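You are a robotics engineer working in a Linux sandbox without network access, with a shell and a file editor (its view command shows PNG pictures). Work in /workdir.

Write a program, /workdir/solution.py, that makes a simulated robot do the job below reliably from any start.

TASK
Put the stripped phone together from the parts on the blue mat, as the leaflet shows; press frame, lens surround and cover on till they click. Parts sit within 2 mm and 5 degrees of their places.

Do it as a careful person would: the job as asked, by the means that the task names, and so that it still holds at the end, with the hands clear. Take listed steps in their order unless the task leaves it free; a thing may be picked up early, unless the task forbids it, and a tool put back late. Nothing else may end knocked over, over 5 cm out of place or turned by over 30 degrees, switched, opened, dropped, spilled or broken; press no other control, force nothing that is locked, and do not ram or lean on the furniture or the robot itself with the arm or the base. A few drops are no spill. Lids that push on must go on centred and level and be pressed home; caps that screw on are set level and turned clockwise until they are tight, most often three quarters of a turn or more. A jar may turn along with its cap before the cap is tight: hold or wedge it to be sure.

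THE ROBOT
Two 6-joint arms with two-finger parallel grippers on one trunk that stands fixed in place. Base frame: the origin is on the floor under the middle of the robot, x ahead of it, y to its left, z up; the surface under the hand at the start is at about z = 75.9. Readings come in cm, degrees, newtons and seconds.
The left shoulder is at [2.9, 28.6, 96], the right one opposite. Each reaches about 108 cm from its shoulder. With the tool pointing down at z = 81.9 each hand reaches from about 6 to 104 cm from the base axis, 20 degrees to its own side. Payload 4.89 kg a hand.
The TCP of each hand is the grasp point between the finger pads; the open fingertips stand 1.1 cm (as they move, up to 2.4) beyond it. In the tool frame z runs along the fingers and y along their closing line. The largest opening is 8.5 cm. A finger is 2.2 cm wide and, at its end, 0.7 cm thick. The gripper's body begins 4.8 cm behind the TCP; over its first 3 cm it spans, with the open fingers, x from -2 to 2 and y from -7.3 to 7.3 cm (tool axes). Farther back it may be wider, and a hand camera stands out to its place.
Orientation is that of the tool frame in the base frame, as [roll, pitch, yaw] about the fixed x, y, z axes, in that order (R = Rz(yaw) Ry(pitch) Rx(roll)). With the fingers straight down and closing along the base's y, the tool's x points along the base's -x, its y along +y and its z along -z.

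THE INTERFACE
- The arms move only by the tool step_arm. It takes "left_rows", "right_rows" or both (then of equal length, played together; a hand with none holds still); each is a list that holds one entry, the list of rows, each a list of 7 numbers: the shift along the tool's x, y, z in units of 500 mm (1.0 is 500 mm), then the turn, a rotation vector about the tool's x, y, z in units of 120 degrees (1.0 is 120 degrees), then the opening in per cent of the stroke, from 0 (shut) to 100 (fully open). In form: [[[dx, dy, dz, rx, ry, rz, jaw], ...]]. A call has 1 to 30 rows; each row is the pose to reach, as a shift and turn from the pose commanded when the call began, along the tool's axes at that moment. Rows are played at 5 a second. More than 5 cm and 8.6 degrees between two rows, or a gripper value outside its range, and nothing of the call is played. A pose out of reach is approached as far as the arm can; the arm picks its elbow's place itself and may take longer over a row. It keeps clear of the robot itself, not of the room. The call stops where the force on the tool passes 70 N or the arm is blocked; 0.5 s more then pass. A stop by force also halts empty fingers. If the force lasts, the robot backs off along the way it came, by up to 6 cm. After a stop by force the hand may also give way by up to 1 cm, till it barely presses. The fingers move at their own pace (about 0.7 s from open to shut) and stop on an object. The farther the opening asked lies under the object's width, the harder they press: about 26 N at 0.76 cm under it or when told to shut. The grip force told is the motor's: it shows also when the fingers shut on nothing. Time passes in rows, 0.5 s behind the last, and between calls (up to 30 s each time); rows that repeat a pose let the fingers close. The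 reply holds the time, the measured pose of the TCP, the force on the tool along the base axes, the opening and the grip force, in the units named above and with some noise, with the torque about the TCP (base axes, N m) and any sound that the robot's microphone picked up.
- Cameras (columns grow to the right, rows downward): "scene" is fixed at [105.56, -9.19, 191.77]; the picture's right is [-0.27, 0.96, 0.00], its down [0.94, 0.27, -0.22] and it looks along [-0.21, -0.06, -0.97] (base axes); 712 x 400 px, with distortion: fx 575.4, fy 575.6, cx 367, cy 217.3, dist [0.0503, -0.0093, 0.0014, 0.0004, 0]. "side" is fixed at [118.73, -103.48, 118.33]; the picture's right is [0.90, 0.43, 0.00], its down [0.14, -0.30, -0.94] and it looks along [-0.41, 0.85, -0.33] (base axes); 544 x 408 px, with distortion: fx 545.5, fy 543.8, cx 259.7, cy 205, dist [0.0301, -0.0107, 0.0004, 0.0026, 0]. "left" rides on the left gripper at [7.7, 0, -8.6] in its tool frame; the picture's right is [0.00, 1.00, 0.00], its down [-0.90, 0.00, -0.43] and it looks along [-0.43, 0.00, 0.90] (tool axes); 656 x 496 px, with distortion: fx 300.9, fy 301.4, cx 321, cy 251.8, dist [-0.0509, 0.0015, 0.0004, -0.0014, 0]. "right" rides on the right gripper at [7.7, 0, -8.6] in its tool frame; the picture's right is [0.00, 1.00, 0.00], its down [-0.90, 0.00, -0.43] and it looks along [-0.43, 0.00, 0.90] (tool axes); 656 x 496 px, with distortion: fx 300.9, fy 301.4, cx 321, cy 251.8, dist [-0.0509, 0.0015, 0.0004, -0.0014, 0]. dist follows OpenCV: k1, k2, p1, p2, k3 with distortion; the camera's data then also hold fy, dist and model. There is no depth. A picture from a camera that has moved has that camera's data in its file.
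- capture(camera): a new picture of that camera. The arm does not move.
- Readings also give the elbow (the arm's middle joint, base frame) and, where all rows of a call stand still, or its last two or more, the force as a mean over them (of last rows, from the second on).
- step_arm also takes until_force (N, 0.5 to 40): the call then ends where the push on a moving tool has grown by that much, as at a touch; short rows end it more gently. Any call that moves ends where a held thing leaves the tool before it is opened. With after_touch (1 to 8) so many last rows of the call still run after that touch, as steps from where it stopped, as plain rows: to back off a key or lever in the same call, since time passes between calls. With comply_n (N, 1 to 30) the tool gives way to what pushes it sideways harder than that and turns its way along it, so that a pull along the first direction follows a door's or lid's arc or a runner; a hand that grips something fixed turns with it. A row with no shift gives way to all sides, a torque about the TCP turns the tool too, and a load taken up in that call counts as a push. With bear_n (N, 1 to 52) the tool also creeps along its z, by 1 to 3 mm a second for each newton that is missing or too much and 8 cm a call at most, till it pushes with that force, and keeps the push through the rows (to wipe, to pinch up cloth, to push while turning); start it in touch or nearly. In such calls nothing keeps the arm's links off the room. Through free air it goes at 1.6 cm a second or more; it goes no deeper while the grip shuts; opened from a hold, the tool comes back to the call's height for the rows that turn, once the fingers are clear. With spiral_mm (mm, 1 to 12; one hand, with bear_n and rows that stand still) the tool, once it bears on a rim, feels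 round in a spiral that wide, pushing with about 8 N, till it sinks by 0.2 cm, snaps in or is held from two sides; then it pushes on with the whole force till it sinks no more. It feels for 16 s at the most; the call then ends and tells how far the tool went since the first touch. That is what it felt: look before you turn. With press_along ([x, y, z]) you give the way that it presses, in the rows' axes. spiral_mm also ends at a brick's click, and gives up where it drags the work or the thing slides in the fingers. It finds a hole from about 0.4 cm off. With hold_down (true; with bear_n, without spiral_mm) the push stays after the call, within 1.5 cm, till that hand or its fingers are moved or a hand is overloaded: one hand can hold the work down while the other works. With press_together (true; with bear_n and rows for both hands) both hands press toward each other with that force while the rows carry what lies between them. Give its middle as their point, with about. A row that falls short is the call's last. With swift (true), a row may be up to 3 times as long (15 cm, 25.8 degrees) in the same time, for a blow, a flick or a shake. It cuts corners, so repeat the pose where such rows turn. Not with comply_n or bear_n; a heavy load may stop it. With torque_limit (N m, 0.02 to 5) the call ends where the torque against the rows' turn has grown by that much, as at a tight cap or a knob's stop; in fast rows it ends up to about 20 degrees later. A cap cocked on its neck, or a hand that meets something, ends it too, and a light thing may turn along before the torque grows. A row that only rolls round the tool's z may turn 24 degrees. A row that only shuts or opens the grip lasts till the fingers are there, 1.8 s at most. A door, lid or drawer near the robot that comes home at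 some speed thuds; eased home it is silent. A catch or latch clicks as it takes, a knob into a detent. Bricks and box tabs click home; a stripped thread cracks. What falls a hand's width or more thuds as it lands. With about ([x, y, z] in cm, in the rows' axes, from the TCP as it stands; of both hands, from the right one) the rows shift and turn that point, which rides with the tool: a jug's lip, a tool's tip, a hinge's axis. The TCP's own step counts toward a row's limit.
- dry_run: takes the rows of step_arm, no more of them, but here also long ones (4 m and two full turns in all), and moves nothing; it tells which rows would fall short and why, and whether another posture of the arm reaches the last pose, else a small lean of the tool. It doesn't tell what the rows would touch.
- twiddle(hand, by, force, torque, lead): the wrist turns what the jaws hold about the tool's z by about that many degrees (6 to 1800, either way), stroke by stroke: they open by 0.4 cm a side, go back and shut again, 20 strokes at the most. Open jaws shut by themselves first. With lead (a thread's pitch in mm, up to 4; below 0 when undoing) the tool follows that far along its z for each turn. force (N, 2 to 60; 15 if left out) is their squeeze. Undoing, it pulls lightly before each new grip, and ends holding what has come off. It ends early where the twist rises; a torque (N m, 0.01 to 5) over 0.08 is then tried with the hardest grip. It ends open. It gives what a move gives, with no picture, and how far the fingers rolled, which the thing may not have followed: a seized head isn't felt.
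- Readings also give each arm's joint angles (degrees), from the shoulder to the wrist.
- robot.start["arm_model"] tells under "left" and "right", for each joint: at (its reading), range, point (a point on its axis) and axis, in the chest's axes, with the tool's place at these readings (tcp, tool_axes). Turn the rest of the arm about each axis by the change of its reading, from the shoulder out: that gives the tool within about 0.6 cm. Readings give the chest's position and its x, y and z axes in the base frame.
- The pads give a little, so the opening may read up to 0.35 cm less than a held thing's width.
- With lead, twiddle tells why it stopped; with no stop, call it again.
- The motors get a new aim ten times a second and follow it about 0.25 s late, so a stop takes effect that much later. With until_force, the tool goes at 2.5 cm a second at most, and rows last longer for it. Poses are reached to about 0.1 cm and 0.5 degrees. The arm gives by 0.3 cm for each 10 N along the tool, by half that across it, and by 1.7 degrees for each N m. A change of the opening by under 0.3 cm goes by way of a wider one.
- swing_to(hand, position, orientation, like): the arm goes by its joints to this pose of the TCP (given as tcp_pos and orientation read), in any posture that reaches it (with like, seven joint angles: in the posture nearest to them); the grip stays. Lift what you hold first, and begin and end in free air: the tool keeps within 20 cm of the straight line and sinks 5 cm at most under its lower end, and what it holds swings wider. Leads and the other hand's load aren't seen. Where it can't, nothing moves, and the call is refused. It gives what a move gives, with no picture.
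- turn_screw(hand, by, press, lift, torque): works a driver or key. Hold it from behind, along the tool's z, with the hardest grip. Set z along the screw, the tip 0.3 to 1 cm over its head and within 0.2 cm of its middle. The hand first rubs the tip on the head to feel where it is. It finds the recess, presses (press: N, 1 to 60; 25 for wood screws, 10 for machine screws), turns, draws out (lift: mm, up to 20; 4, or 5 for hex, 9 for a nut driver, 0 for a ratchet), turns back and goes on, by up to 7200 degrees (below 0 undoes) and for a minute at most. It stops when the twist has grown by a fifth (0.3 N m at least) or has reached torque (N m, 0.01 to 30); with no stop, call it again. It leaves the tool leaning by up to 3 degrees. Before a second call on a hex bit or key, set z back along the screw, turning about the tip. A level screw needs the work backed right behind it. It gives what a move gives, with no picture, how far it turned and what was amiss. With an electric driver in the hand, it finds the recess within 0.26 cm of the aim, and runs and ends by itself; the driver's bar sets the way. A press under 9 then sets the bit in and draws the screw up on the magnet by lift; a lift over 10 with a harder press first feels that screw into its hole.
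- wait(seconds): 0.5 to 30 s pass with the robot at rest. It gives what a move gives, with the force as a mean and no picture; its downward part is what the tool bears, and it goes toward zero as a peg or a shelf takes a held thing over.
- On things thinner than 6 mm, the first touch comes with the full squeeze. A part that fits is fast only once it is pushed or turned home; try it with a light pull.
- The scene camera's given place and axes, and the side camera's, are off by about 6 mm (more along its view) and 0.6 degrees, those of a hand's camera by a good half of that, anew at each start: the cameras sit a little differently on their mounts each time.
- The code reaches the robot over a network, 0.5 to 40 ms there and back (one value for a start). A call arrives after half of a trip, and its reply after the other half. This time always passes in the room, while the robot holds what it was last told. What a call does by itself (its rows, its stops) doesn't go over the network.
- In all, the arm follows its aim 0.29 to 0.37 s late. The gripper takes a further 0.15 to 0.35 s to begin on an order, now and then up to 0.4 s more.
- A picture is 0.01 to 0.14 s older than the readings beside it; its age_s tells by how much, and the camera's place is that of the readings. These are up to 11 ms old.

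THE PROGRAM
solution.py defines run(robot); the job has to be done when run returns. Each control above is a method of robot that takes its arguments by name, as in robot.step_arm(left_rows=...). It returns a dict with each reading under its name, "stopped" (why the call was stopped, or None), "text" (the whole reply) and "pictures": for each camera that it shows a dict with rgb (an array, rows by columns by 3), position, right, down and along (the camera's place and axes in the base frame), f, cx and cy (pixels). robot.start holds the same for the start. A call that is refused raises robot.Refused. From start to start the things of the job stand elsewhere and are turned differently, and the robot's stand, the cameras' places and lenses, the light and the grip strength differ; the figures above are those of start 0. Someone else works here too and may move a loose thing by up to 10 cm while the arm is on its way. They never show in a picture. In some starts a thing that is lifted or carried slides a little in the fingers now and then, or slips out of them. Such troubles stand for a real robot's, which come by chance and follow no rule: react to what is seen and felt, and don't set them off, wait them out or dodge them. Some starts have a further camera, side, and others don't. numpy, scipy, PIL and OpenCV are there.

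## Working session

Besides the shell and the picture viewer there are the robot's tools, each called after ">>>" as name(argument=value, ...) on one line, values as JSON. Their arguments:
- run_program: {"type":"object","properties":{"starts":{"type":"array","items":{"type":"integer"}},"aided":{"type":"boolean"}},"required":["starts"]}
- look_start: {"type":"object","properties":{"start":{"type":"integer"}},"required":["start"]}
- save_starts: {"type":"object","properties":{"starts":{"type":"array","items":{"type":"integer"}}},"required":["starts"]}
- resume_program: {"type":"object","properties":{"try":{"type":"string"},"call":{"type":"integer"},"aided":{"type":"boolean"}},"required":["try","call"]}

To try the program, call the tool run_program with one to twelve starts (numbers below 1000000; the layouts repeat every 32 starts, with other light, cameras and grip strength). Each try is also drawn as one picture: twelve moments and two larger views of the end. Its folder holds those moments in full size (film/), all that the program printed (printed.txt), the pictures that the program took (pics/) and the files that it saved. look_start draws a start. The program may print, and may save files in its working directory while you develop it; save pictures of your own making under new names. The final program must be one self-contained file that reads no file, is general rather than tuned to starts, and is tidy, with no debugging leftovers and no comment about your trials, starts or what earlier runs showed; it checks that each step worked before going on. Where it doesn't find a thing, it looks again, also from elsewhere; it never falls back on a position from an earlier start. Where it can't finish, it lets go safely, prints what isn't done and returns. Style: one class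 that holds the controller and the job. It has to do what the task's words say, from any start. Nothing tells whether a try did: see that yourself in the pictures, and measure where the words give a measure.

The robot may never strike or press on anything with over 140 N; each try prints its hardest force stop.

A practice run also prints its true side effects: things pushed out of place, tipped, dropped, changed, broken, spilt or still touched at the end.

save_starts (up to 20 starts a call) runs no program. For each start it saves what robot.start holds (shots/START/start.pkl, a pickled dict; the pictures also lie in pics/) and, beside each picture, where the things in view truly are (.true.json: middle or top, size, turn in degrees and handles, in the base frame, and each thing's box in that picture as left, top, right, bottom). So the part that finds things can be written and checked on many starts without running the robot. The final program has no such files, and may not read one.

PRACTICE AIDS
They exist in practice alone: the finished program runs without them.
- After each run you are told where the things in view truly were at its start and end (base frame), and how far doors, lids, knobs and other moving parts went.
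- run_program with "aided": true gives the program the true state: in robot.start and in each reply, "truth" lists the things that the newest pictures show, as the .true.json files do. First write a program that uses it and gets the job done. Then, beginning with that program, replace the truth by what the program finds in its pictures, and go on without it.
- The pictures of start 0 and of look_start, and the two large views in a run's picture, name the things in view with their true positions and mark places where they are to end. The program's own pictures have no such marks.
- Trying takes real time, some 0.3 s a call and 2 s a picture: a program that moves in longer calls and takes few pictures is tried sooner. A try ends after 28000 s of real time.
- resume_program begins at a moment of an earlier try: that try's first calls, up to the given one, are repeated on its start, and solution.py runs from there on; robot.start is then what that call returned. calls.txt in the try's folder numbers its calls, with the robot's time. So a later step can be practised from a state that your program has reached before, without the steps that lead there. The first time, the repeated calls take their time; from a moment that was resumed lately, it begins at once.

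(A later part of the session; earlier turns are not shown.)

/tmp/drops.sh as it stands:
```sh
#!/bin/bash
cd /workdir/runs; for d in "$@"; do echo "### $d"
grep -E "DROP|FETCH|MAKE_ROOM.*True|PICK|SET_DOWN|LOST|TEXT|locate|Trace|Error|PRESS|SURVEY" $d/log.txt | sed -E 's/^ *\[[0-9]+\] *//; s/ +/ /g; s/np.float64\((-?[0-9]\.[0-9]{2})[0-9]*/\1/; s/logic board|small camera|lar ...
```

>>> run_program(starts=[38,25,2,3,4,14,6,8,10,11,15,22], aided=true)

```text
start 38: the program ran to its end; ended at 1286 s after 691 calls; force stops 0; side effects: none; picture: runs/029_start38/film.png
truly, at the start (base frame, cm): logic board middle [85.6, 6.0, 77.5], turned -90.0 degrees; large camera middle [86.3, -1.8, 77.5], turned -90.0 degrees; small camera middle [86.3, -6.8, 77.5], turned -90.0 degrees; socket board middle [80.3, -1.8, 77.5], turned -90.0 degrees; phone loudspeaker middle [80.3, -7.3, 77.5], turned -90.0 degrees; vibration motor middle [73.3, -7.3, 77.5], turned -90.0 degrees; phone battery middle [75.3, 6.5, 77.5], turned -90.0 degrees; inner frame middle [77.8, 31.8, 77.6], turned -90.0 degrees; lens surround middle [73.3, -1.8, 77.5], turned -90.0 degrees; teal phone cover middle [79.6, 43.3, 77.4], turned -90.0 degrees; phone rebuild leaflet middle [69.2, -36.1, 89.2], turned -104.0 degrees; glue remover switch middle [92.8, -16.7, 78.7], slid to 0.0 (shut 0.0, open 0.6); phone chassis middle [77.8, 19.0, 78.2], turned -90.0 degrees; electric glue remover middle [93.3, -17.2, 77.2], turned -38.0 degrees; blue repair mat middle [77.8, 19.0, 77.1], turned -90.0 degrees; opened phone middle [96.1, -30.2, 76.6], turned -9.0 degrees
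truly, at the end (base frame, cm): logic board middle [85.6, 6.0, 77.5], turned -90.0 degrees; large camera middle [86.3, -1.8, 77.5], turned -90.0 degrees; small camera middle [86.3, -6.8, 77.5], turned -90.0 degrees; socket board middle [80.3, -1.8, 77.5], turned -90.0 degrees; phone loudspeaker middle [80.3, -7.3, 77.5], turned -90.0 degrees; vibration motor middle [73.3, -7.3, 77.5], turned -90.0 degrees; phone battery middle [77.0, 19.0, 78.3], turned -90.0 degrees; inner frame middle [77.8, 31.8, 77.6], turned -90.0 degrees; lens surround middle [73.3, -1.8, 77.5], turned -90.0 degrees; teal phone cover middle [79.6, 43.3, 77.4], turned -90.0 degrees; phone rebuild leaflet middle [69.2, -36.1, 89.2], turned -104.0 degrees; phone chassis middle [77.8, 19.0, 78.2], turned -90.0 degrees; blue repair mat middle [77.8, 19.0, 77.1], turned -90.0 degrees; screw tray middle [97.5, 35.0, 76.6], turned -86.0 degrees; glue remover switch middle [92.8, -16.7, 78.7], slid to 0.0 (shut 0.0, open 0.6); electric glue remover middle [93.3, -17.2, 77.2], turned -38.0 degrees
truly, parts that move: glue remover switch slides from 0 (shut) to 6 (open) mm: 0 at the start, 0 to 0 on the way, 0 at the end; screwdriver swivel turns from 0 (shut) to 360 (open) degrees: 0 at the start, 0 to 0 on the way, 0 at the end
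calls 691 clock 1285.6 catches 0 real 2174s

start 25: the program ran to its end; ended at 1356 s after 693 calls; force stops 0; side effects: none; picture: runs/029_start25/film.png
truly, at the start (base frame, cm): logic board middle [90.6, -9.0, 77.5], turned -90.0 degrees; large camera middle [91.3, -16.8, 77.5], turned -90.0 degrees; small camera middle [91.3, -21.8, 77.5], turned -90.0 degrees; socket board middle [85.3, -16.8, 77.5], turned -90.0 degrees; phone loudspeaker middle [85.3, -22.3, 77.5], turned -90.0 degrees; vibration motor middle [78.3, -22.3, 77.5], turned -90.0 degrees; phone battery middle [80.3, -8.5, 77.5], turned -90.0 degrees; inner frame middle [82.8, 16.8, 77.6], turned -90.0 degrees; lens surround middle [78.3, -16.8, 77.5], turned -90.0 degrees; teal phone cover middle [84.6, 28.3, 77.4], turned -90.0 degrees; phone rebuild leaflet middle [75.8, -52.2, 89.2], turned -100.0 degrees; phone chassis middle [82.8, 4.0, 78.2], turned -90.0 degrees; blue repair mat middle [82.8, 4.0, 77.1], turned -90.0 degrees
truly, at the end (base frame, cm): logic board middle [90.5, -9.0, 77.5], turned -90.0 degrees; large camera middle [91.2, -16.8, 77.5], turned -90.0 degrees; small camera middle [91.2, -21.8, 77.5], turned -90.0 degrees; socket board middle [85.2, -16.8, 77.5], turned -90.0 degrees; phone loudspeaker middle [85.2, -22.3, 77.5], turned -90.0 degrees; vibration motor middle [78.2, -22.3, 77.5], turned -90.0 degrees; phone battery middle [84.0, -3.1, 77.4], turned -90.0 degrees; inner frame middle [82.7, 16.8, 77.6], turned -90.0 degrees; lens surround middle [78.2, -16.8, 77.5], turned -90.0 degrees; teal phone cover middle [84.6, 28.3, 77.4], turned -90.0 degrees; phone chassis middle [82.7, 4.0, 78.2], turned -90.0 degrees; blue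 repair mat middle [82.7, 4.0, 77.1], turned -90.0 degrees; phone rebuild leaflet middle [75.8, -52.2, 89.2], turned -100.0 degrees; screw tray middle [102.5, 20.0, 76.6], turned -86.0 degrees; solder reel middle [107.2, 10.0, 77.1], turned -90.0 degrees; jar lid middle [102.0, 37.5, 82.1], turned -90.0 degrees
truly, parts that move: glue remover switch slides from 0 (shut) to 6 (open) mm: 0 at the start, 0 to 0 on the way, 0 at the end; screwdriver swivel turns from 0 (shut) to 360 (open) degrees: 0 at the start, 0 to 0 on the way, 0 at the end
calls 693 clock 1356.2 catches 0 real 2240s

start 2: the program ran to its end; ended at 549 s after 284 calls; force stops 0; side effects: none; picture: runs/029_start2/film.png
truly, at the start (base frame, cm): logic board middle [85.6, -9.0, 77.5], turned -90.0 degrees; large camera middle [86.3, -16.8, 77.5], turned -90.0 degrees; small camera middle [86.3, -21.8, 77.5], turned -90.0 degrees; socket board middle [80.3, -16.8, 77.5], turned -90.0 degrees; phone loudspeaker middle [80.3, -22.3, 77.5], turned -90.0 degrees; vibration motor middle [73.3, -22.3, 77.5], turned -90.0 degrees; phone battery middle [75.3, -8.5, 77.5], turned -90.0 degrees; inner frame middle [77.8, 16.8, 77.6], turned -90.0 degrees; lens surround middle [73.3, -16.8, 77.5], turned -90.0 degrees; teal phone cover middle [79.6, 28.3, 77.4], turned -90.0 degrees; phone rebuild leaflet middle [71.2, -54.1, 89.2], turned -99.0 degrees; phone chassis middle [77.8, 4.0, 78.2], turned -90.0 degrees; blue repair mat middle [77.8, 4.0, 77.1], turned -90.0 degrees; electric glue remover middle [93.3, -32.2, 77.2], turned -38.0 degrees
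truly, at the end (base frame, cm): logic board middle [85.5, -9.1, 77.5], turned -88.0 degrees; large camera middle [86.3, -16.8, 77.5], turned -90.0 degrees; small camera middle [86.3, -21.8, 77.5], turned -90.0 degrees; socket board middle [80.3, -16.8, 77.5], turned -90.0 degrees; phone loudspeaker middle [80.3, -22.3, 77.5], turned -90.0 degrees; vibration motor middle [73.3, -22.3, 77.5], turned -90.0 degrees; phone battery middle [77.0, 4.0, 78.3], turned -90.0 degrees; inner frame middle [77.8, 16.8, 77.6], turned -90.0 degrees; lens surround middle [73.3, -16.8, 77.5], turned -90.0 degrees; teal phone cover middle [79.6, 28.3, 77.4], turned -90.0 degrees; phone chassis middle [77.8, 4.0, 78.2], turned -90.0 degrees; blue repair mat middle [77.8, 4.0, 77.1], turned -90.0 degrees; phone rebuild leaflet middle [71.2, -54.1, 89.2], turned -99.0 degrees; screw tray middle [97.5, 20.0, 76.6], turned -86.0 degrees; solder reel middle [102.2, 10.0, 77.1], turned -90.0 degrees; jar lid middle [97.0, 37.5, 82.1], turned -90.0 degrees
truly, parts that move: glue remover switch slides from 0 (shut) to 6 (open) mm: 0 at the start, 0 to 0 on the way, 0 at the end; screwdriver swivel turns from 0 (shut) to 360 (open) degrees: 0 at the start, 0 to 0 on the way, 0 at the end
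calls 284 clock 548.5 catches 0 real 1065s

start 3: the program ran to its end; ended at 681 s after 355 calls; force stops 0; side effects: none; picture: runs/029_start3/film.png
truly, at the start (base frame, cm): logic board middle [80.6, -4.0, 77.5], turned -90.0 degrees; large camera middle [81.3, -11.8, 77.5], turned -90.0 degrees; small camera middle [81.3, -16.8, 77.5], turned -90.0 degrees; socket board middle [75.3, -11.8, 77.5], turned -90.0 degrees; phone loudspeaker middle [75.3, -17.3, 77.5], turned -90.0 degrees; vibration motor middle [68.3, -17.3, 77.5], turned -90.0 degrees; phone battery middle [70.3, -3.5, 77.5], turned -90.0 degrees; inner frame middle [72.8, 21.8, 77.6], turned -90.0 degrees; lens surround middle [68.3, -11.8, 77.5], turned -90.0 degrees; teal phone cover middle [74.6, 33.3, 77.4], turned -90.0 degrees; phone rebuild leaflet middle [64.7, -46.8, 89.2], turned -103.0 degrees; phone chassis middle [72.8, 9.0, 78.2], turned -90.0 degrees; glue remover switch middle [87.8, -26.7, 78.7], slid to 0.0 (shut 0.0, open 0.6); blue repair mat middle [72.8, 9.0, 77.1], turned -90.0 degrees; electric glue remover middle [88.3, -27.2, 77.2], turned -38.0 degrees; opened phone middle [91.1, -40.2, 76.6], turned -9.0 degrees
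truly, at the end (base frame, cm): logic board middle [80.5, -4.1, 77.5], turned -87.0 degrees; large camera middle [81.3, -11.8, 77.5], turned -90.0 degrees; small camera middle [81.3, -16.8, 77.5], turned -90.0 degrees; socket board middle [75.3, -11.8, 77.5], turned -90.0 degrees; phone loudspeaker middle [75.3, -17.3, 77.5], turned -90.0 degrees; vibration motor middle [68.3, -17.3, 77.5], turned -90.0 degrees; phone battery middle [72.0, 9.0, 78.3], turned -90.0 degrees; inner frame middle [72.8, 21.8, 77.6], turned -90.0 degrees; lens surround middle [68.3, -11.8, 77.5], turned -90.0 degrees; teal phone cover middle [74.6, 33.3, 77.4], turned -90.0 degrees; phone chassis middle [72.8, 9.0, 78.2], turned -90.0 degrees; phone rebuild leaflet middle [64.7, -46.8, 89.2], turned -103.0 degrees; blue repair mat middle [72.8, 9.0, 77.1], turned -90.0 degrees; electric glue remover middle [88.3, -27.2, 77.2], turned -38.0 degrees; opened phone middle [91.1, -40.2, 76.6], turned -9.0 degrees; glue remover rod middle [94.4, -31.9, 77.3], turned to 0.0 degrees (shut 0.0, open 360.0)
truly, parts that move: glue remover switch slides from 0 (shut) to 6 (open) mm: 0 at the start, 0 to 0 on the way, 0 at the end; screwdriver swivel turns from 0 (shut) to 360 (open) degrees: 0 at the start, 0 to 0 on the way, 0 at the end; glue remover rod turns from 0 (shut) to 360 (open) degrees: 0 at the start, 0 to 0 on the way, 0 at the end
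calls 355 clock 680.8 catches 0 real 1313s

start 4: the program ran to its end; ended at 325 s after 156 calls; force stops 0; side effects: none; picture: runs/029_start4/film.png
truly, at the start (base frame, cm): logic board middle [80.6, -4.0, 77.5], turned -90.0 degrees; large camera middle [81.3, -11.8, 77.5], turned -90.0 degrees; small camera middle [81.3, -16.8, 77.5], turned -90.0 degrees; socket board middle [75.3, -11.8, 77.5], turned -90.0 degrees; phone loudspeaker middle [75.3, -17.3, 77.5], turned -90.0 degrees; vibration motor middle [68.3, -17.3, 77.5], turned -90.0 degrees; phone battery middle [70.3, -3.5, 77.5], turned -90.0 degrees; inner frame middle [72.8, 21.8, 77.6], turned -90.0 degrees; lens surround middle [68.3, -11.8, 77.5], turned -90.0 degrees; teal phone cover middle [74.6, 33.3, 77.4], turned -90.0 degrees; phone chassis middle [72.8, 9.0, 78.2], turned -90.0 degrees; blue repair mat middle [72.8, 9.0, 77.1], turned -90.0 degrees; phone rebuild leaflet middle [65.0, -49.6, 89.2], turned -104.0 degrees; screw tray middle [92.5, 25.0, 76.6], turned -86.0 degrees; jar lid middle [92.0, 42.5, 82.1], turned -90.0 degrees; solder reel middle [97.2, 15.0, 77.1], turned -90.0 degrees
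truly, at the end (base frame, cm): logic board middle [80.6, -4.0, 77.5], turned -90.0 degrees; large camera middle [81.3, -11.8, 77.5], turned -90.0 degrees; small camera middle [81.3, -16.8, 77.5], turned -90.0 degrees; socket board middle [75.3, -11.8, 77.5], turned -90.0 degrees; phone loudspeaker middle [75.3, -17.3, 77.5], turned -90.0 degrees; vibration motor middle [68.3, -17.3, 77.5], turned -90.0 degrees; phone battery middle [70.3, -3.5, 77.5], turned -90.0 degrees; inner frame middle [72.8, 9.0, 78.4], turned -90.0 degrees; lens surround middle [68.3, -11.8, 77.5], turned -90.0 degrees; teal phone cover middle [74.6, 33.3, 77.4], turned -90.0 degrees; phone chassis middle [72.8, 9.0, 78.2], turned -90.0 degrees; blue repair mat middle [72.8, 9.0, 77.1], turned -90.0 degrees; phone rebuild leaflet middle [65.0, -49.6, 89.2], turned -104.0 degrees; screw tray middle [92.5, 25.0, 76.6], turned -86.0 degrees; solder reel middle [97.2, 15.0, 77.1], turned -90.0 degrees; jar lid middle [92.0, 42.5, 82.1], turned -90.0 degrees
truly, parts that move: glue remover switch slides from 0 (shut) to 6 (open) mm: 0 at the start, 0 to 0 on the way, 0 at the end; screwdriver swivel turns from 0 (shut) to 360 (open) degrees: 0 at the start, 0 to 0 on the way, 0 at the end
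calls 156 clock 324.7 catches 1 real 728s

start 14: the program ran to its end; ended at 330 s after 154 calls; force stops 0; side effects: none; picture: runs/029_start14/film.png
truly, at the start (base frame, cm): logic board middle [90.6, 1.0, 77.5], turned -90.0 degrees; large camera middle [91.3, -6.8, 77.5], turned -90.0 degrees; small camera middle [91.3, -11.8, 77.5], turned -90.0 degrees; socket board middle [85.3, -6.8, 77.5], turned -90.0 degrees; phone loudspeaker middle [85.3, -12.3, 77.5], turned -90.0 degrees; vibration motor middle [78.3, -12.3, 77.5], turned -90.0 degrees; phone battery middle [80.3, 1.5, 77.5], turned -90.0 degrees; inner frame middle [82.8, 26.8, 77.6], turned -90.0 degrees; lens surround middle [78.3, -6.8, 77.5], turned -90.0 degrees; teal phone cover middle [84.6, 38.3, 77.4], turned -90.0 degrees; phone rebuild leaflet middle [75.6, -45.4, 89.2], turned -103.0 degrees; phone chassis middle [82.8, 14.0, 78.2], turned -90.0 degrees; blue repair mat middle [82.8, 14.0, 77.1], turned -90.0 degrees
truly, at the end (base frame, cm): logic board middle [90.6, 1.0, 77.5], turned -90.0 degrees; large camera middle [91.3, -6.8, 77.5], turned -90.0 degrees; small camera middle [91.3, -11.8, 77.5], turned -90.0 degrees; socket board middle [85.3, -6.8, 77.5], turned -90.0 degrees; phone loudspeaker middle [85.3, -12.3, 77.5], turned -90.0 degrees; vibration motor middle [78.3, -12.3, 77.5], turned -90.0 degrees; phone battery middle [80.3, 1.5, 77.5], turned -90.0 degrees; inner frame middle [82.8, 14.0, 78.4], turned -90.0 degrees; lens surround middle [78.3, -6.8, 77.5], turned -90.0 degrees; teal phone cover middle [84.6, 38.3, 77.4], turned -90.0 degrees; phone chassis middle [82.8, 14.0, 78.2], turned -90.0 degrees; blue repair mat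 middle [82.8, 14.0, 77.1], turned -90.0 degrees; phone rebuild leaflet middle [75.6, -45.4, 89.2], turned -103.0 degrees; screw tray middle [102.5, 30.0, 76.6], turned -86.0 degrees; solder reel middle [107.2, 20.0, 77.1], turned -90.0 degrees; jar lid middle [102.0, 47.5, 82.1], turned -90.0 degrees
truly, parts that move: glue remover switch slides from 0 (shut) to 6 (open) mm: 0 at the start, 0 to 0 on the way, 0 at the end; screwdriver swivel turns from 0 (shut) to 360 (open) degrees: 0 at the start, 0 to 0 on the way, 0 at the end
calls 154 clock 329.9 catches 1 real 748s

start 6: the program ran to its end; ended at 2179 s after 545 calls; force stops 0; side effects: none; picture: runs/029_start6/film.png
truly, at the start (base frame, cm): logic board middle [85.6, 6.0, 77.5], turned -90.0 degrees; large camera middle [86.3, -1.8, 77.5], turned -90.0 degrees; small camera middle [86.3, -6.8, 77.5], turned -90.0 degrees; socket board middle [80.3, -1.8, 77.5], turned -90.0 degrees; phone loudspeaker middle [80.3, -7.3, 77.5], turned -90.0 degrees; vibration motor middle [73.3, -7.3, 77.5], turned -90.0 degrees; phone battery middle [75.3, 6.5, 77.5], turned -90.0 degrees; inner frame middle [77.8, 31.8, 77.6], turned -90.0 degrees; lens surround middle [73.3, -1.8, 77.5], turned -90.0 degrees; teal phone cover middle [79.6, 43.3, 77.4], turned -90.0 degrees; phone rebuild leaflet middle [69.2, -36.1, 89.2], turned -104.0 degrees; phone chassis middle [77.8, 19.0, 78.2], turned -90.0 degrees; blue repair mat middle [77.8, 19.0, 77.1], turned -90.0 degrees
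truly, at the end (base frame, cm): logic board middle [85.6, 6.0, 77.5], turned -90.0 degrees; large camera middle [86.3, -1.8, 77.5], turned -90.0 degrees; small camera middle [86.3, -6.8, 77.5], turned -90.0 degrees; socket board middle [80.3, -1.8, 77.5], turned -90.0 degrees; phone loudspeaker middle [80.3, -7.3, 77.5], turned -90.0 degrees; vibration motor middle [73.3, -7.3, 77.5], turned -90.0 degrees; phone battery middle [75.3, 6.5, 77.5], turned -90.0 degrees; inner frame middle [77.8, 31.8, 77.6], turned -90.0 degrees; lens surround middle [67.7, 11.4, 76.7], turned -92.0 degrees; teal phone cover middle [79.6, 43.3, 77.4], turned -90.0 degrees; phone chassis middle [77.8, 19.0, 78.2], turned -90.0 degrees; blue repair mat middle [77.8, 19.0, 77.1], turned -90.0 degrees; phone rebuild leaflet middle [69.2, -36.1, 89.2], turned -104.0 degrees; screw tray middle [97.5, 35.0, 76.6], turned -86.0 degrees; solder reel middle [102.2, 25.0, 77.1], turned -90.0 degrees; jar lid middle [97.0, 52.5, 82.1], turned -90.0 degrees
truly, parts that move: glue remover switch slides from 0 (shut) to 6 (open) mm: 0 at the start, 0 to 0 on the way, 0 at the end; screwdriver swivel turns from 0 (shut) to 360 (open) degrees: 0 at the start, 0 to 0 on the way, 0 at the end; glue remover rod turns from 0 (shut) to 360 (open) degrees: 0 at the start, 0 to 0 on the way, 0 at the end
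calls 545 clock 2178.7 catches 0 real 3772s

start 8: the program ran to its end; ended at 839 s after 396 calls; force stops 0; side effects: none; picture: runs/029_start8/film.png
truly, at the start (base frame, cm): logic board middle [85.6, -4.0, 77.5], turned -90.0 degrees; large camera middle [86.3, -11.8, 77.5], turned -90.0 degrees; small camera middle [86.3, -16.8, 77.5], turned -90.0 degrees; socket board middle [80.3, -11.8, 77.5], turned -90.0 degrees; phone loudspeaker middle [80.3, -17.3, 77.5], turned -90.0 degrees; vibration motor middle [73.3, -17.3, 77.5], turned -90.0 degrees; phone battery middle [75.3, -3.5, 77.5], turned -90.0 degrees; inner frame middle [77.8, 21.8, 77.6], turned -90.0 degrees; lens surround middle [73.3, -11.8, 77.5], turned -90.0 degrees; teal phone cover middle [79.6, 33.3, 77.4], turned -90.0 degrees; phone rebuild leaflet middle [70.9, -49.8, 89.2], turned -102.0 degrees; electric glue remover middle [93.3, -27.2, 77.2], turned -38.0 degrees; phone chassis middle [77.8, 9.0, 78.2], turned -90.0 degrees; opened phone middle [96.1, -40.2, 76.6], turned -9.0 degrees; blue repair mat middle [77.8, 9.0, 77.1], turned -90.0 degrees; charging plug middle [94.6, -49.9, 76.7], turned -9.0 degrees
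truly, at the end (base frame, cm): logic board middle [85.6, -4.0, 77.5], turned -90.0 degrees; large camera middle [86.3, -11.8, 77.5], turned -90.0 degrees; small camera middle [86.3, -16.8, 77.5], turned -90.0 degrees; socket board middle [80.3, -11.8, 77.5], turned -90.0 degrees; phone loudspeaker middle [80.3, -17.3, 77.5], turned -90.0 degrees; vibration motor middle [73.3, -17.3, 77.5], turned -90.0 degrees; phone battery middle [75.3, -3.5, 77.5], turned -90.0 degrees; inner frame middle [77.9, 8.9, 78.4], turned -90.0 degrees; lens surround middle [73.3, -11.8, 77.5], turned -90.0 degrees; teal phone cover middle [77.9, 8.9, 78.8], turned -90.0 degrees; phone rebuild leaflet middle [70.9, -49.8, 89.2], turned -102.0 degrees; phone chassis middle [77.9, 8.9, 78.2], turned -90.0 degrees; blue repair mat middle [77.8, 9.0, 77.1], turned -90.0 degrees; electric glue remover middle [93.3, -27.2, 77.2], turned -38.0 degrees; opened phone middle [96.1, -40.2, 76.6], turned -9.0 degrees; charging plug middle [94.6, -49.9, 76.7], turned -9.0 degrees
truly, parts that move: glue remover switch slides from 0 (shut) to 6 (open) mm: 0 at the start, 0 to 0 on the way, 0 at the end; screwdriver swivel turns from 0 (shut) to 360 (open) degrees: 0 at the start, 0 to 0 on the way, 0 at the end
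calls 396 clock 839.3 catches 2 real 1592s

start 10: the program ran to its end; ended at 614 s after 326 calls; force stops 0; side effects: none; picture: runs/029_start10/film.png
truly, at the start (base frame, cm): logic board middle [90.6, -4.0, 77.5], turned -90.0 degrees; large camera middle [91.3, -11.8, 77.5], turned -90.0 degrees; small camera middle [91.3, -16.8, 77.5], turned -90.0 degrees; socket board middle [85.3, -11.8, 77.5], turned -90.0 degrees; phone loudspeaker middle [85.3, -17.3, 77.5], turned -90.0 degrees; vibration motor middle [78.3, -17.3, 77.5], turned -90.0 degrees; phone battery middle [80.3, -3.5, 77.5], turned -90.0 degrees; inner frame middle [82.8, 21.8, 77.6], turned -90.0 degrees; lens surround middle [78.3, -11.8, 77.5], turned -90.0 degrees; teal phone cover middle [84.6, 33.3, 77.4], turned -90.0 degrees; phone chassis middle [82.8, 9.0, 78.2], turned -90.0 degrees; blue repair mat middle [82.8, 9.0, 77.1], turned -90.0 degrees; phone rebuild leaflet middle [75.1, -49.1, 89.2], turned -103.0 degrees
truly, at the end (base frame, cm): logic board middle [90.6, -4.0, 77.5], turned -90.0 degrees; large camera middle [91.3, -11.8, 77.5], turned -90.0 degrees; small camera middle [91.3, -16.8, 77.5], turned -90.0 degrees; socket board middle [85.3, -11.8, 77.5], turned -90.0 degrees; phone loudspeaker middle [85.3, -17.3, 77.5], turned -90.0 degrees; vibration motor middle [78.3, -17.3, 77.5], turned -90.0 degrees; phone battery middle [80.3, -3.5, 77.5], turned -90.0 degrees; inner frame middle [82.9, 8.9, 78.4], turned -90.0 degrees; lens surround middle [78.3, -11.8, 77.5], turned -90.0 degrees; teal phone cover middle [82.9, 8.9, 78.8], turned -90.0 degrees; phone chassis middle [82.9, 8.9, 78.2], turned -90.0 degrees; blue repair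 mat middle [82.8, 9.0, 77.1], turned -90.0 degrees; screw tray middle [102.5, 25.0, 76.6], turned -86.0 degrees; solder reel middle [107.2, 15.0, 77.1], turned -90.0 degrees; phone rebuild leaflet middle [75.1, -49.1, 89.2], turned -103.0 degrees; jar lid middle [102.0, 42.5, 82.1], turned -90.0 degrees
truly, parts that move: glue remover switch slides from 0 (shut) to 6 (open) mm: 0 at the start, 0 to 0 on the way, 0 at the end; screwdriver swivel turns from 0 (shut) to 360 (open) degrees: 0 at the start, 0 to 0 on the way, 0 at the end
calls 326 clock 613.9 catches 2 real 1121s

start 11: the program ran to its end; ended at 740 s after 256 calls; force stops 0; side effects: none; picture: runs/029_start11/film.png
truly, at the start (base frame, cm): logic board middle [85.6, -4.0, 77.5], turned -90.0 degrees; large camera middle [86.3, -11.8, 77.5], turned -90.0 degrees; small camera middle [86.3, -16.8, 77.5], turned -90.0 degrees; socket board middle [80.3, -11.8, 77.5], turned -90.0 degrees; phone loudspeaker middle [80.3, -17.3, 77.5], turned -90.0 degrees; vibration motor middle [73.3, -17.3, 77.5], turned -90.0 degrees; phone battery middle [75.3, -3.5, 77.5], turned -90.0 degrees; inner frame middle [77.8, 21.8, 77.6], turned -90.0 degrees; lens surround middle [73.3, -11.8, 77.5], turned -90.0 degrees; teal phone cover middle [79.6, 33.3, 77.4], turned -90.0 degrees; phone rebuild leaflet middle [69.8, -51.0, 89.2], turned -105.0 degrees; phone chassis middle [77.8, 9.0, 78.2], turned -90.0 degrees; blue repair mat middle [77.8, 9.0, 77.1], turned -90.0 degrees
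truly, at the end (base frame, cm): logic board middle [85.6, -4.0, 77.5], turned -90.0 degrees; large camera middle [86.3, -11.8, 77.5], turned -90.0 degrees; small camera middle [86.3, -16.8, 77.5], turned -90.0 degrees; socket board middle [80.3, -11.8, 77.5], turned -90.0 degrees; phone loudspeaker middle [80.3, -17.3, 77.5], turned -90.0 degrees; vibration motor middle [73.3, -17.3, 77.5], turned -90.0 degrees; phone battery middle [75.3, -3.5, 77.5], turned -90.0 degrees; inner frame middle [77.8, 9.0, 78.4], turned -90.0 degrees; lens surround middle [83.5, 11.0, 78.8], turned -90.0 degrees; teal phone cover middle [79.6, 33.3, 77.4], turned -90.0 degrees; phone chassis middle [77.8, 9.0, 78.2], turned -90.0 degrees; blue repair mat middle [77.8, 9.0, 77.1], turned -90.0 degrees; phone rebuild leaflet middle [69.8, -51.0, 89.2], turned -105.0 degrees; screw tray middle [97.5, 25.0, 76.6], turned -86.0 degrees; solder reel middle [102.2, 15.0, 77.1], turned -90.0 degrees; jar lid middle [97.0, 42.5, 82.1], turned -90.0 degrees
truly, parts that move: glue remover switch slides from 0 (shut) to 6 (open) mm: 0 at the start, 0 to 0 on the way, 0 at the end; screwdriver swivel turns from 0 (shut) to 360 (open) degrees: 0 at the start, 0 to 0 on the way, 0 at the end; glue remover rod turns from 0 (shut) to 360 (open) degrees: 0 at the start, 0 to 0 on the way, 0 at the end
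calls 256 clock 739.9 catches 2 real 1581s

start 15: the program ran to its end; ended at 608 s after 287 calls; force stops 0; side effects: none; picture: runs/029_start15/film.png
truly, at the start (base frame, cm): logic board middle [85.6, -4.0, 77.5], turned -90.0 degrees; large camera middle [86.3, -11.8, 77.5], turned -90.0 degrees; small camera middle [86.3, -16.8, 77.5], turned -90.0 degrees; socket board middle [80.3, -11.8, 77.5], turned -90.0 degrees; phone loudspeaker middle [80.3, -17.3, 77.5], turned -90.0 degrees; vibration motor middle [73.3, -17.3, 77.5], turned -90.0 degrees; phone battery middle [75.3, -3.5, 77.5], turned -90.0 degrees; inner frame middle [77.8, 21.8, 77.6], turned -90.0 degrees; lens surround middle [73.3, -11.8, 77.5], turned -90.0 degrees; teal phone cover middle [79.6, 33.3, 77.4], turned -90.0 degrees; phone rebuild leaflet middle [69.5, -46.7, 89.2], turned -106.0 degrees; phone chassis middle [77.8, 9.0, 78.2], turned -90.0 degrees; blue repair mat middle [77.8, 9.0, 77.1], turned -90.0 degrees
truly, at the end (base frame, cm): logic board middle [83.5, 9.0, 78.3], turned -90.0 degrees; large camera middle [86.3, -11.8, 77.5], turned -90.0 degrees; small camera middle [82.6, 10.9, 78.4], turned 180.0 degrees; socket board middle [80.3, -11.8, 77.5], turned -90.0 degrees; phone loudspeaker middle [80.3, -17.3, 77.5], turned -90.0 degrees; vibration motor middle [73.3, -17.3, 77.5], turned -90.0 degrees; phone battery middle [75.3, -3.5, 77.5], turned -90.0 degrees; inner frame middle [77.8, 21.8, 77.6], turned -90.0 degrees; lens surround middle [73.3, -11.8, 77.5], turned -90.0 degrees; teal phone cover middle [79.6, 33.3, 77.4], turned -90.0 degrees; phone chassis middle [77.8, 9.0, 78.2], turned -90.0 degrees; blue repair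 mat middle [77.8, 9.0, 77.1], turned -90.0 degrees; phone rebuild leaflet middle [69.5, -46.7, 89.2], turned -106.0 degrees; screw tray middle [97.5, 25.0, 76.6], turned -86.0 degrees; solder reel middle [102.2, 15.0, 77.1], turned -90.0 degrees; jar lid middle [97.0, 42.5, 82.1], turned -90.0 degrees
truly, parts that move: glue remover switch slides from 0 (shut) to 6 (open) mm: 0 at the start, 0 to 0 on the way, 0 at the end; screwdriver swivel turns from 0 (shut) to 360 (open) degrees: 0 at the start, 0 to 0 on the way, 0 at the end; glue remover rod turns from 0 (shut) to 360 (open) degrees: 0 at the start, 0 to 0 on the way, 0 at the end
calls 287 clock 607.8 catches 0 real 1238s

start 22: the program ran to its end; ended at 2736 s after 552 calls; force stops 0; side effects: none; picture: runs/029_start22/film.png
truly, at the start (base frame, cm): logic board middle [90.6, -4.0, 77.5], turned -90.0 degrees; large camera middle [91.3, -11.8, 77.5], turned -90.0 degrees; small camera middle [91.3, -16.8, 77.5], turned -90.0 degrees; socket board middle [85.3, -11.8, 77.5], turned -90.0 degrees; phone loudspeaker middle [85.3, -17.3, 77.5], turned -90.0 degrees; vibration motor middle [78.3, -17.3, 77.5], turned -90.0 degrees; phone battery middle [80.3, -3.5, 77.5], turned -90.0 degrees; inner frame middle [82.8, 21.8, 77.6], turned -90.0 degrees; lens surround middle [78.3, -11.8, 77.5], turned -90.0 degrees; teal phone cover middle [84.6, 33.3, 77.4], turned -90.0 degrees; phone rebuild leaflet middle [74.6, -48.8, 89.2], turned -105.0 degrees; phone chassis middle [82.8, 9.0, 78.2], turned -90.0 degrees; blue repair mat middle [82.8, 9.0, 77.1], turned -90.0 degrees
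truly, at the end (base frame, cm): logic board middle [90.6, -4.0, 77.5], turned -90.0 degrees; large camera middle [91.3, -11.8, 77.5], turned -90.0 degrees; small camera middle [91.3, -16.8, 77.5], turned -90.0 degrees; socket board middle [85.3, -11.8, 77.5], turned -90.0 degrees; phone loudspeaker middle [78.3, 3.6, 77.4], turned -90.0 degrees; vibration motor middle [78.3, -17.3, 77.5], turned -90.0 degrees; phone battery middle [80.3, -3.5, 77.5], turned -90.0 degrees; inner frame middle [82.8, 21.8, 77.6], turned -90.0 degrees; lens surround middle [78.3, -11.8, 77.5], turned -90.0 degrees; teal phone cover middle [84.6, 33.3, 77.4], turned -90.0 degrees; phone chassis middle [82.8, 9.0, 78.2], turned -90.0 degrees; blue repair mat middle [82.8, 9.0, 77.1], turned -90.0 degrees; phone rebuild leaflet middle [74.6, -48.8, 89.2], turned -105.0 degrees; screw tray middle [102.5, 25.0, 76.6], turned -86.0 degrees; solder reel middle [107.2, 15.0, 77.1], turned -90.0 degrees; jar lid middle [102.0, 42.5, 82.1], turned -90.0 degrees
truly, parts that move: glue remover switch slides from 0 (shut) to 6 (open) mm: 0 at the start, 0 to 0 on the way, 0 at the end; screwdriver swivel turns from 0 (shut) to 360 (open) degrees: 0 at the start, 0 to 0 on the way, 0 at the end; glue remover rod turns from 0 (shut) to 360 (open) degrees: 0 at the start, 0 to 0 on the way, 0 at the end
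calls 552 clock 2735.6 catches 0 real 5000s
```

```bash
cd /workdir/runs; sed -i 's/cut -c1-700/cut -c1-900/' /tmp/drops.sh; /tmp/drops.sh 029_start25 029_start6 029_start22 029_start15 029_start11
```

```text
### 029_start25
survey (-2.5,-12.5,-0.8 r-0,-0,-0) P OK 0  
  DROP -1.1,-4.9: (-1.0,-4.7,-0.2 r26,0,-0) SHOVE (-1.0,-4.1,-0.0 r25,-0,0) P D (-2.6,-12.4,-0.8 r-0,0,0) P OK 2  
  DROP -1.6,-7.2: (-1.7,-7.1,-0.7 r14,1,0) SHOVE (-6.7,-7.4,-0.9 r13,-0,2) SHOVE (-8.7,-7.5,-0.9 r13,0,2) P D (-2.5,-12.5,-0.8 r-0,0,0) P OK 3  
  DROP -1.4,-6.4: (-1.2,-6.5,-0.7 r16,0,-0) SHOVE (-1.3,-6.5,-0.7 r15,0,-0) SHOVE (-1.3,-6.5,-0.7 r16,0,-0) SHOVE (-0.0,-6.5,-0.7 r16,0,-0) p-FAIL (-0.0,-6.5,-0.8 r15,0,-0) SHOVE (-1.3,-6.5,-0.8 r16,-0,-0) SHOVE (0.3,-6.6,-0.7 r16,0,-0) SHOVE (1.2,-6.7,-0.8 r15,-0,0) SHOVE (-1.2,-6.7,-0.7 r15,-0,1) LOST p-FAIL (-1.2,-6.7,-0.7 r15,0,1) SHOVE (-1.1,-6.7,-0.7 r15,0,1) SHOVE (-0.0,-6.6,-0.8 r15,-0,1) SHOVE (-1.2,-6.7,-0.8 r15,-0,1) SHOVE (-1.2,-6.7,-0.8 r15,-0,1) LOST p-FAIL (-1.2,-6.7,-0.7 r15,0,1) SHOVE (0.6,-6.9,-0.8 r14,0,-0) SHOVE (-1.3,-6.9,-0.8 r14,-0,0) SHOVE (-1.3,-6.9,-0.8 r14,-0,-0) SHOVE (0.3,-7.0,-0.8 r14,-0,-0) p-FAIL (0.2,-7.0,-0.8 r14,0,-0) SHOVE FETCH FAILED 

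### 029_start6
survey (-4.5,-20.7,-0.8 r0,0,-0) P OK 0  
  DROP 2.5,-5.3: locate  -> None None survey locate  -> None None locate  -> None None locate  -> None None survey locate  -> None None locate  -> None None locate  -> None None survey locate  -> None None locate  -> None None locate  -> None None survey locate  -> None None locate  -> None None locate  -> None None survey locate  -> None None locate  -> None None locate  -> None None survey locate  -> None None locate  -> None None locate  -> None None survey locate  -> None None locate  -> None None locate  -> None None survey locate  -> None None locate  -> None None (7.3,-10.4,-0.0 r-0,-0,-0) p-FAIL locate  -> None None survey locate  -> None None locate  -> None None locate  -> None None survey locate  -> None None locate  -> None None locate  -> None None survey locate  -> None None locate  -> None None locate  -> None None survey locate  -> None None locate  -> None None locate  -

### 029_start22
survey (2.5,-26.2,-0.8 r0,0,-0) P D (-9.6,-10.0,-1.6 r0,-0,-1) P OK 1  
  DROP -4.5,-5.3: locate  -> None None survey locate  -> None None locate  -> None None locate  -> None None survey locate  -> None None locate  -> None None locate  -> None None survey locate  -> None None locate  -> None None locate  -> None None survey locate  -> None None locate  -> None None locate  -> None None survey locate  -> None None locate  -> None None locate  -> None None survey locate  -> None None locate  -> None None locate  -> None None survey locate  -> None None locate  -> None None locate  -> None None survey locate  -> None None locate  -> None None locate  -> None None survey locate  -> None None locate  -> None None locate  -> None None survey locate  -> None None locate  -> None None locate  -> None None survey locate  ->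 None None locate  -> None None locate  -> None None survey locate  -> None None locate  -> None None locate  -> None None survey locate  -> Non

### 029_start15
survey (7.6,-13.0,-0.8 r0,0,-0) P PRESS  -> (-0.02), True) (8.2,-25.8,-0.8 r-0,-0,-0) P D (3.9,-9.1,-1.6 r0,-0,-1) P OK 1  
  DROP 5.6,-5.2: (5.1,-6.9,-1.6 r0,0,23) P OK 0  
  DROP 5.4,-4.4: (5.5,-6.4,-1.6 r-0,-0,-43) P D (5.3,-7.9,-1.6 r0,0,-24) P OK 1  
  DROP 5.2,-1.0: locate  -> None None survey (4.9,-1.0,0.3 r0,0,0) P OK 0  
  DROP 5.3,-3.6: (5.0,-3.9,0.0 r7,-17,33) p-FAIL locate  -> None None survey (4.5,-5.7,-1.6 r-0,-0,-34) P D (4.5,-7.9,-1.6 r0,0,-31) P OK 2 PRESS  -> (-0.03), True) 

### 029_start11
survey (-0.,12.7,-0.8 r-0,0,-0) P snap PRESS  -> (0.00), True) (-4.4,-20.8,-0.8 r0,0,0) P OK 0  
  DROP 2.5,-5.3: locate  -> None None survey locate  -> None None locate  -> None None locate  -> None None survey locate  -> None None locate  -> None None locate  -> None None survey locate  -> None None locate  -> None None locate  -> None None survey (2.5,-7.1,-1.6 r0,0,3) P OK 3  
  DROP 3.2,-4.2: (3.2,-7.0,-1.6 r-0,-0,-1) P OK 0  
  DROP 2.0,-6.0: (1.9,-5.9,-1.6 r0,0,-0) P OK 0  
  DROP 4,-2: (3.9,-2.0,0.6 r0,0,-0) P OK 0 snap pop snap PRESS  -> (0.02), True) 
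```

```bash
cd /workdir; ls; ls dev; ls runs; wc -l dev/job.py; cat dev/mk.py
```

```text
dev
pics
runs
shots
solution.py
start0
__pycache__
ba.py
base.py
cam.py
cfg.json
corr5.npy
dbg.py
exp1.py
exp2.py
exp3.py
exp4.py
exp5.py
exp6.py
exp7.py
exp_drag.py
exp_drop.py
exp_drops.py
exp_shift.py
job.py
job_v1.py
job_v2.py
job_v3.py
job_v4.py
job_v5.py
job_v6.py
kin.py
matches.pkl
measure.py
mk.py
mont.py
plan.json
show.py
020_start37
021_start14
021_start19
021_start2
021_start25
021_start3
021_start36
021_start38
021_start40
021_start48
021_start54
021_start60
021_start62
027_start64
027_start65
027_start66
027_start67
027_start69
027_start70
027_start71
027_start72
027_start73
027_start74
027_start75
027_start76
028_start77
028_start78
028_start79
028_start80
028_start81
028_start82
028_start84
028_start85
028_start86
028_start87
028_start89
028_start90
029_start10
029_start11
029_start14
029_start15
029_start2
029_start22
029_start25
029_start3
029_start38
029_start4
029_start6
029_start8
1188 dev/job.py
import sys,json
cfg=dict(wrap=['calibrate','survey','pick','set_down','free_spot','put_in','press','slide','follow_phone'])
for a in sys.argv[1:]:
    if '=' in a:
        k,v=a.split('=',1); cfg[k]=int(v) if v.lstrip('-').isdigit() else v
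json.dump(cfg,open('/workdir/dev/cfg.json','w'))
s=open('/workdir/dev/job.py').read()
if 'final' not in sys.argv: s+=open('/workdir/dev/dbg.py').read()
open('/workdir/solution.py','w').write(s)
```

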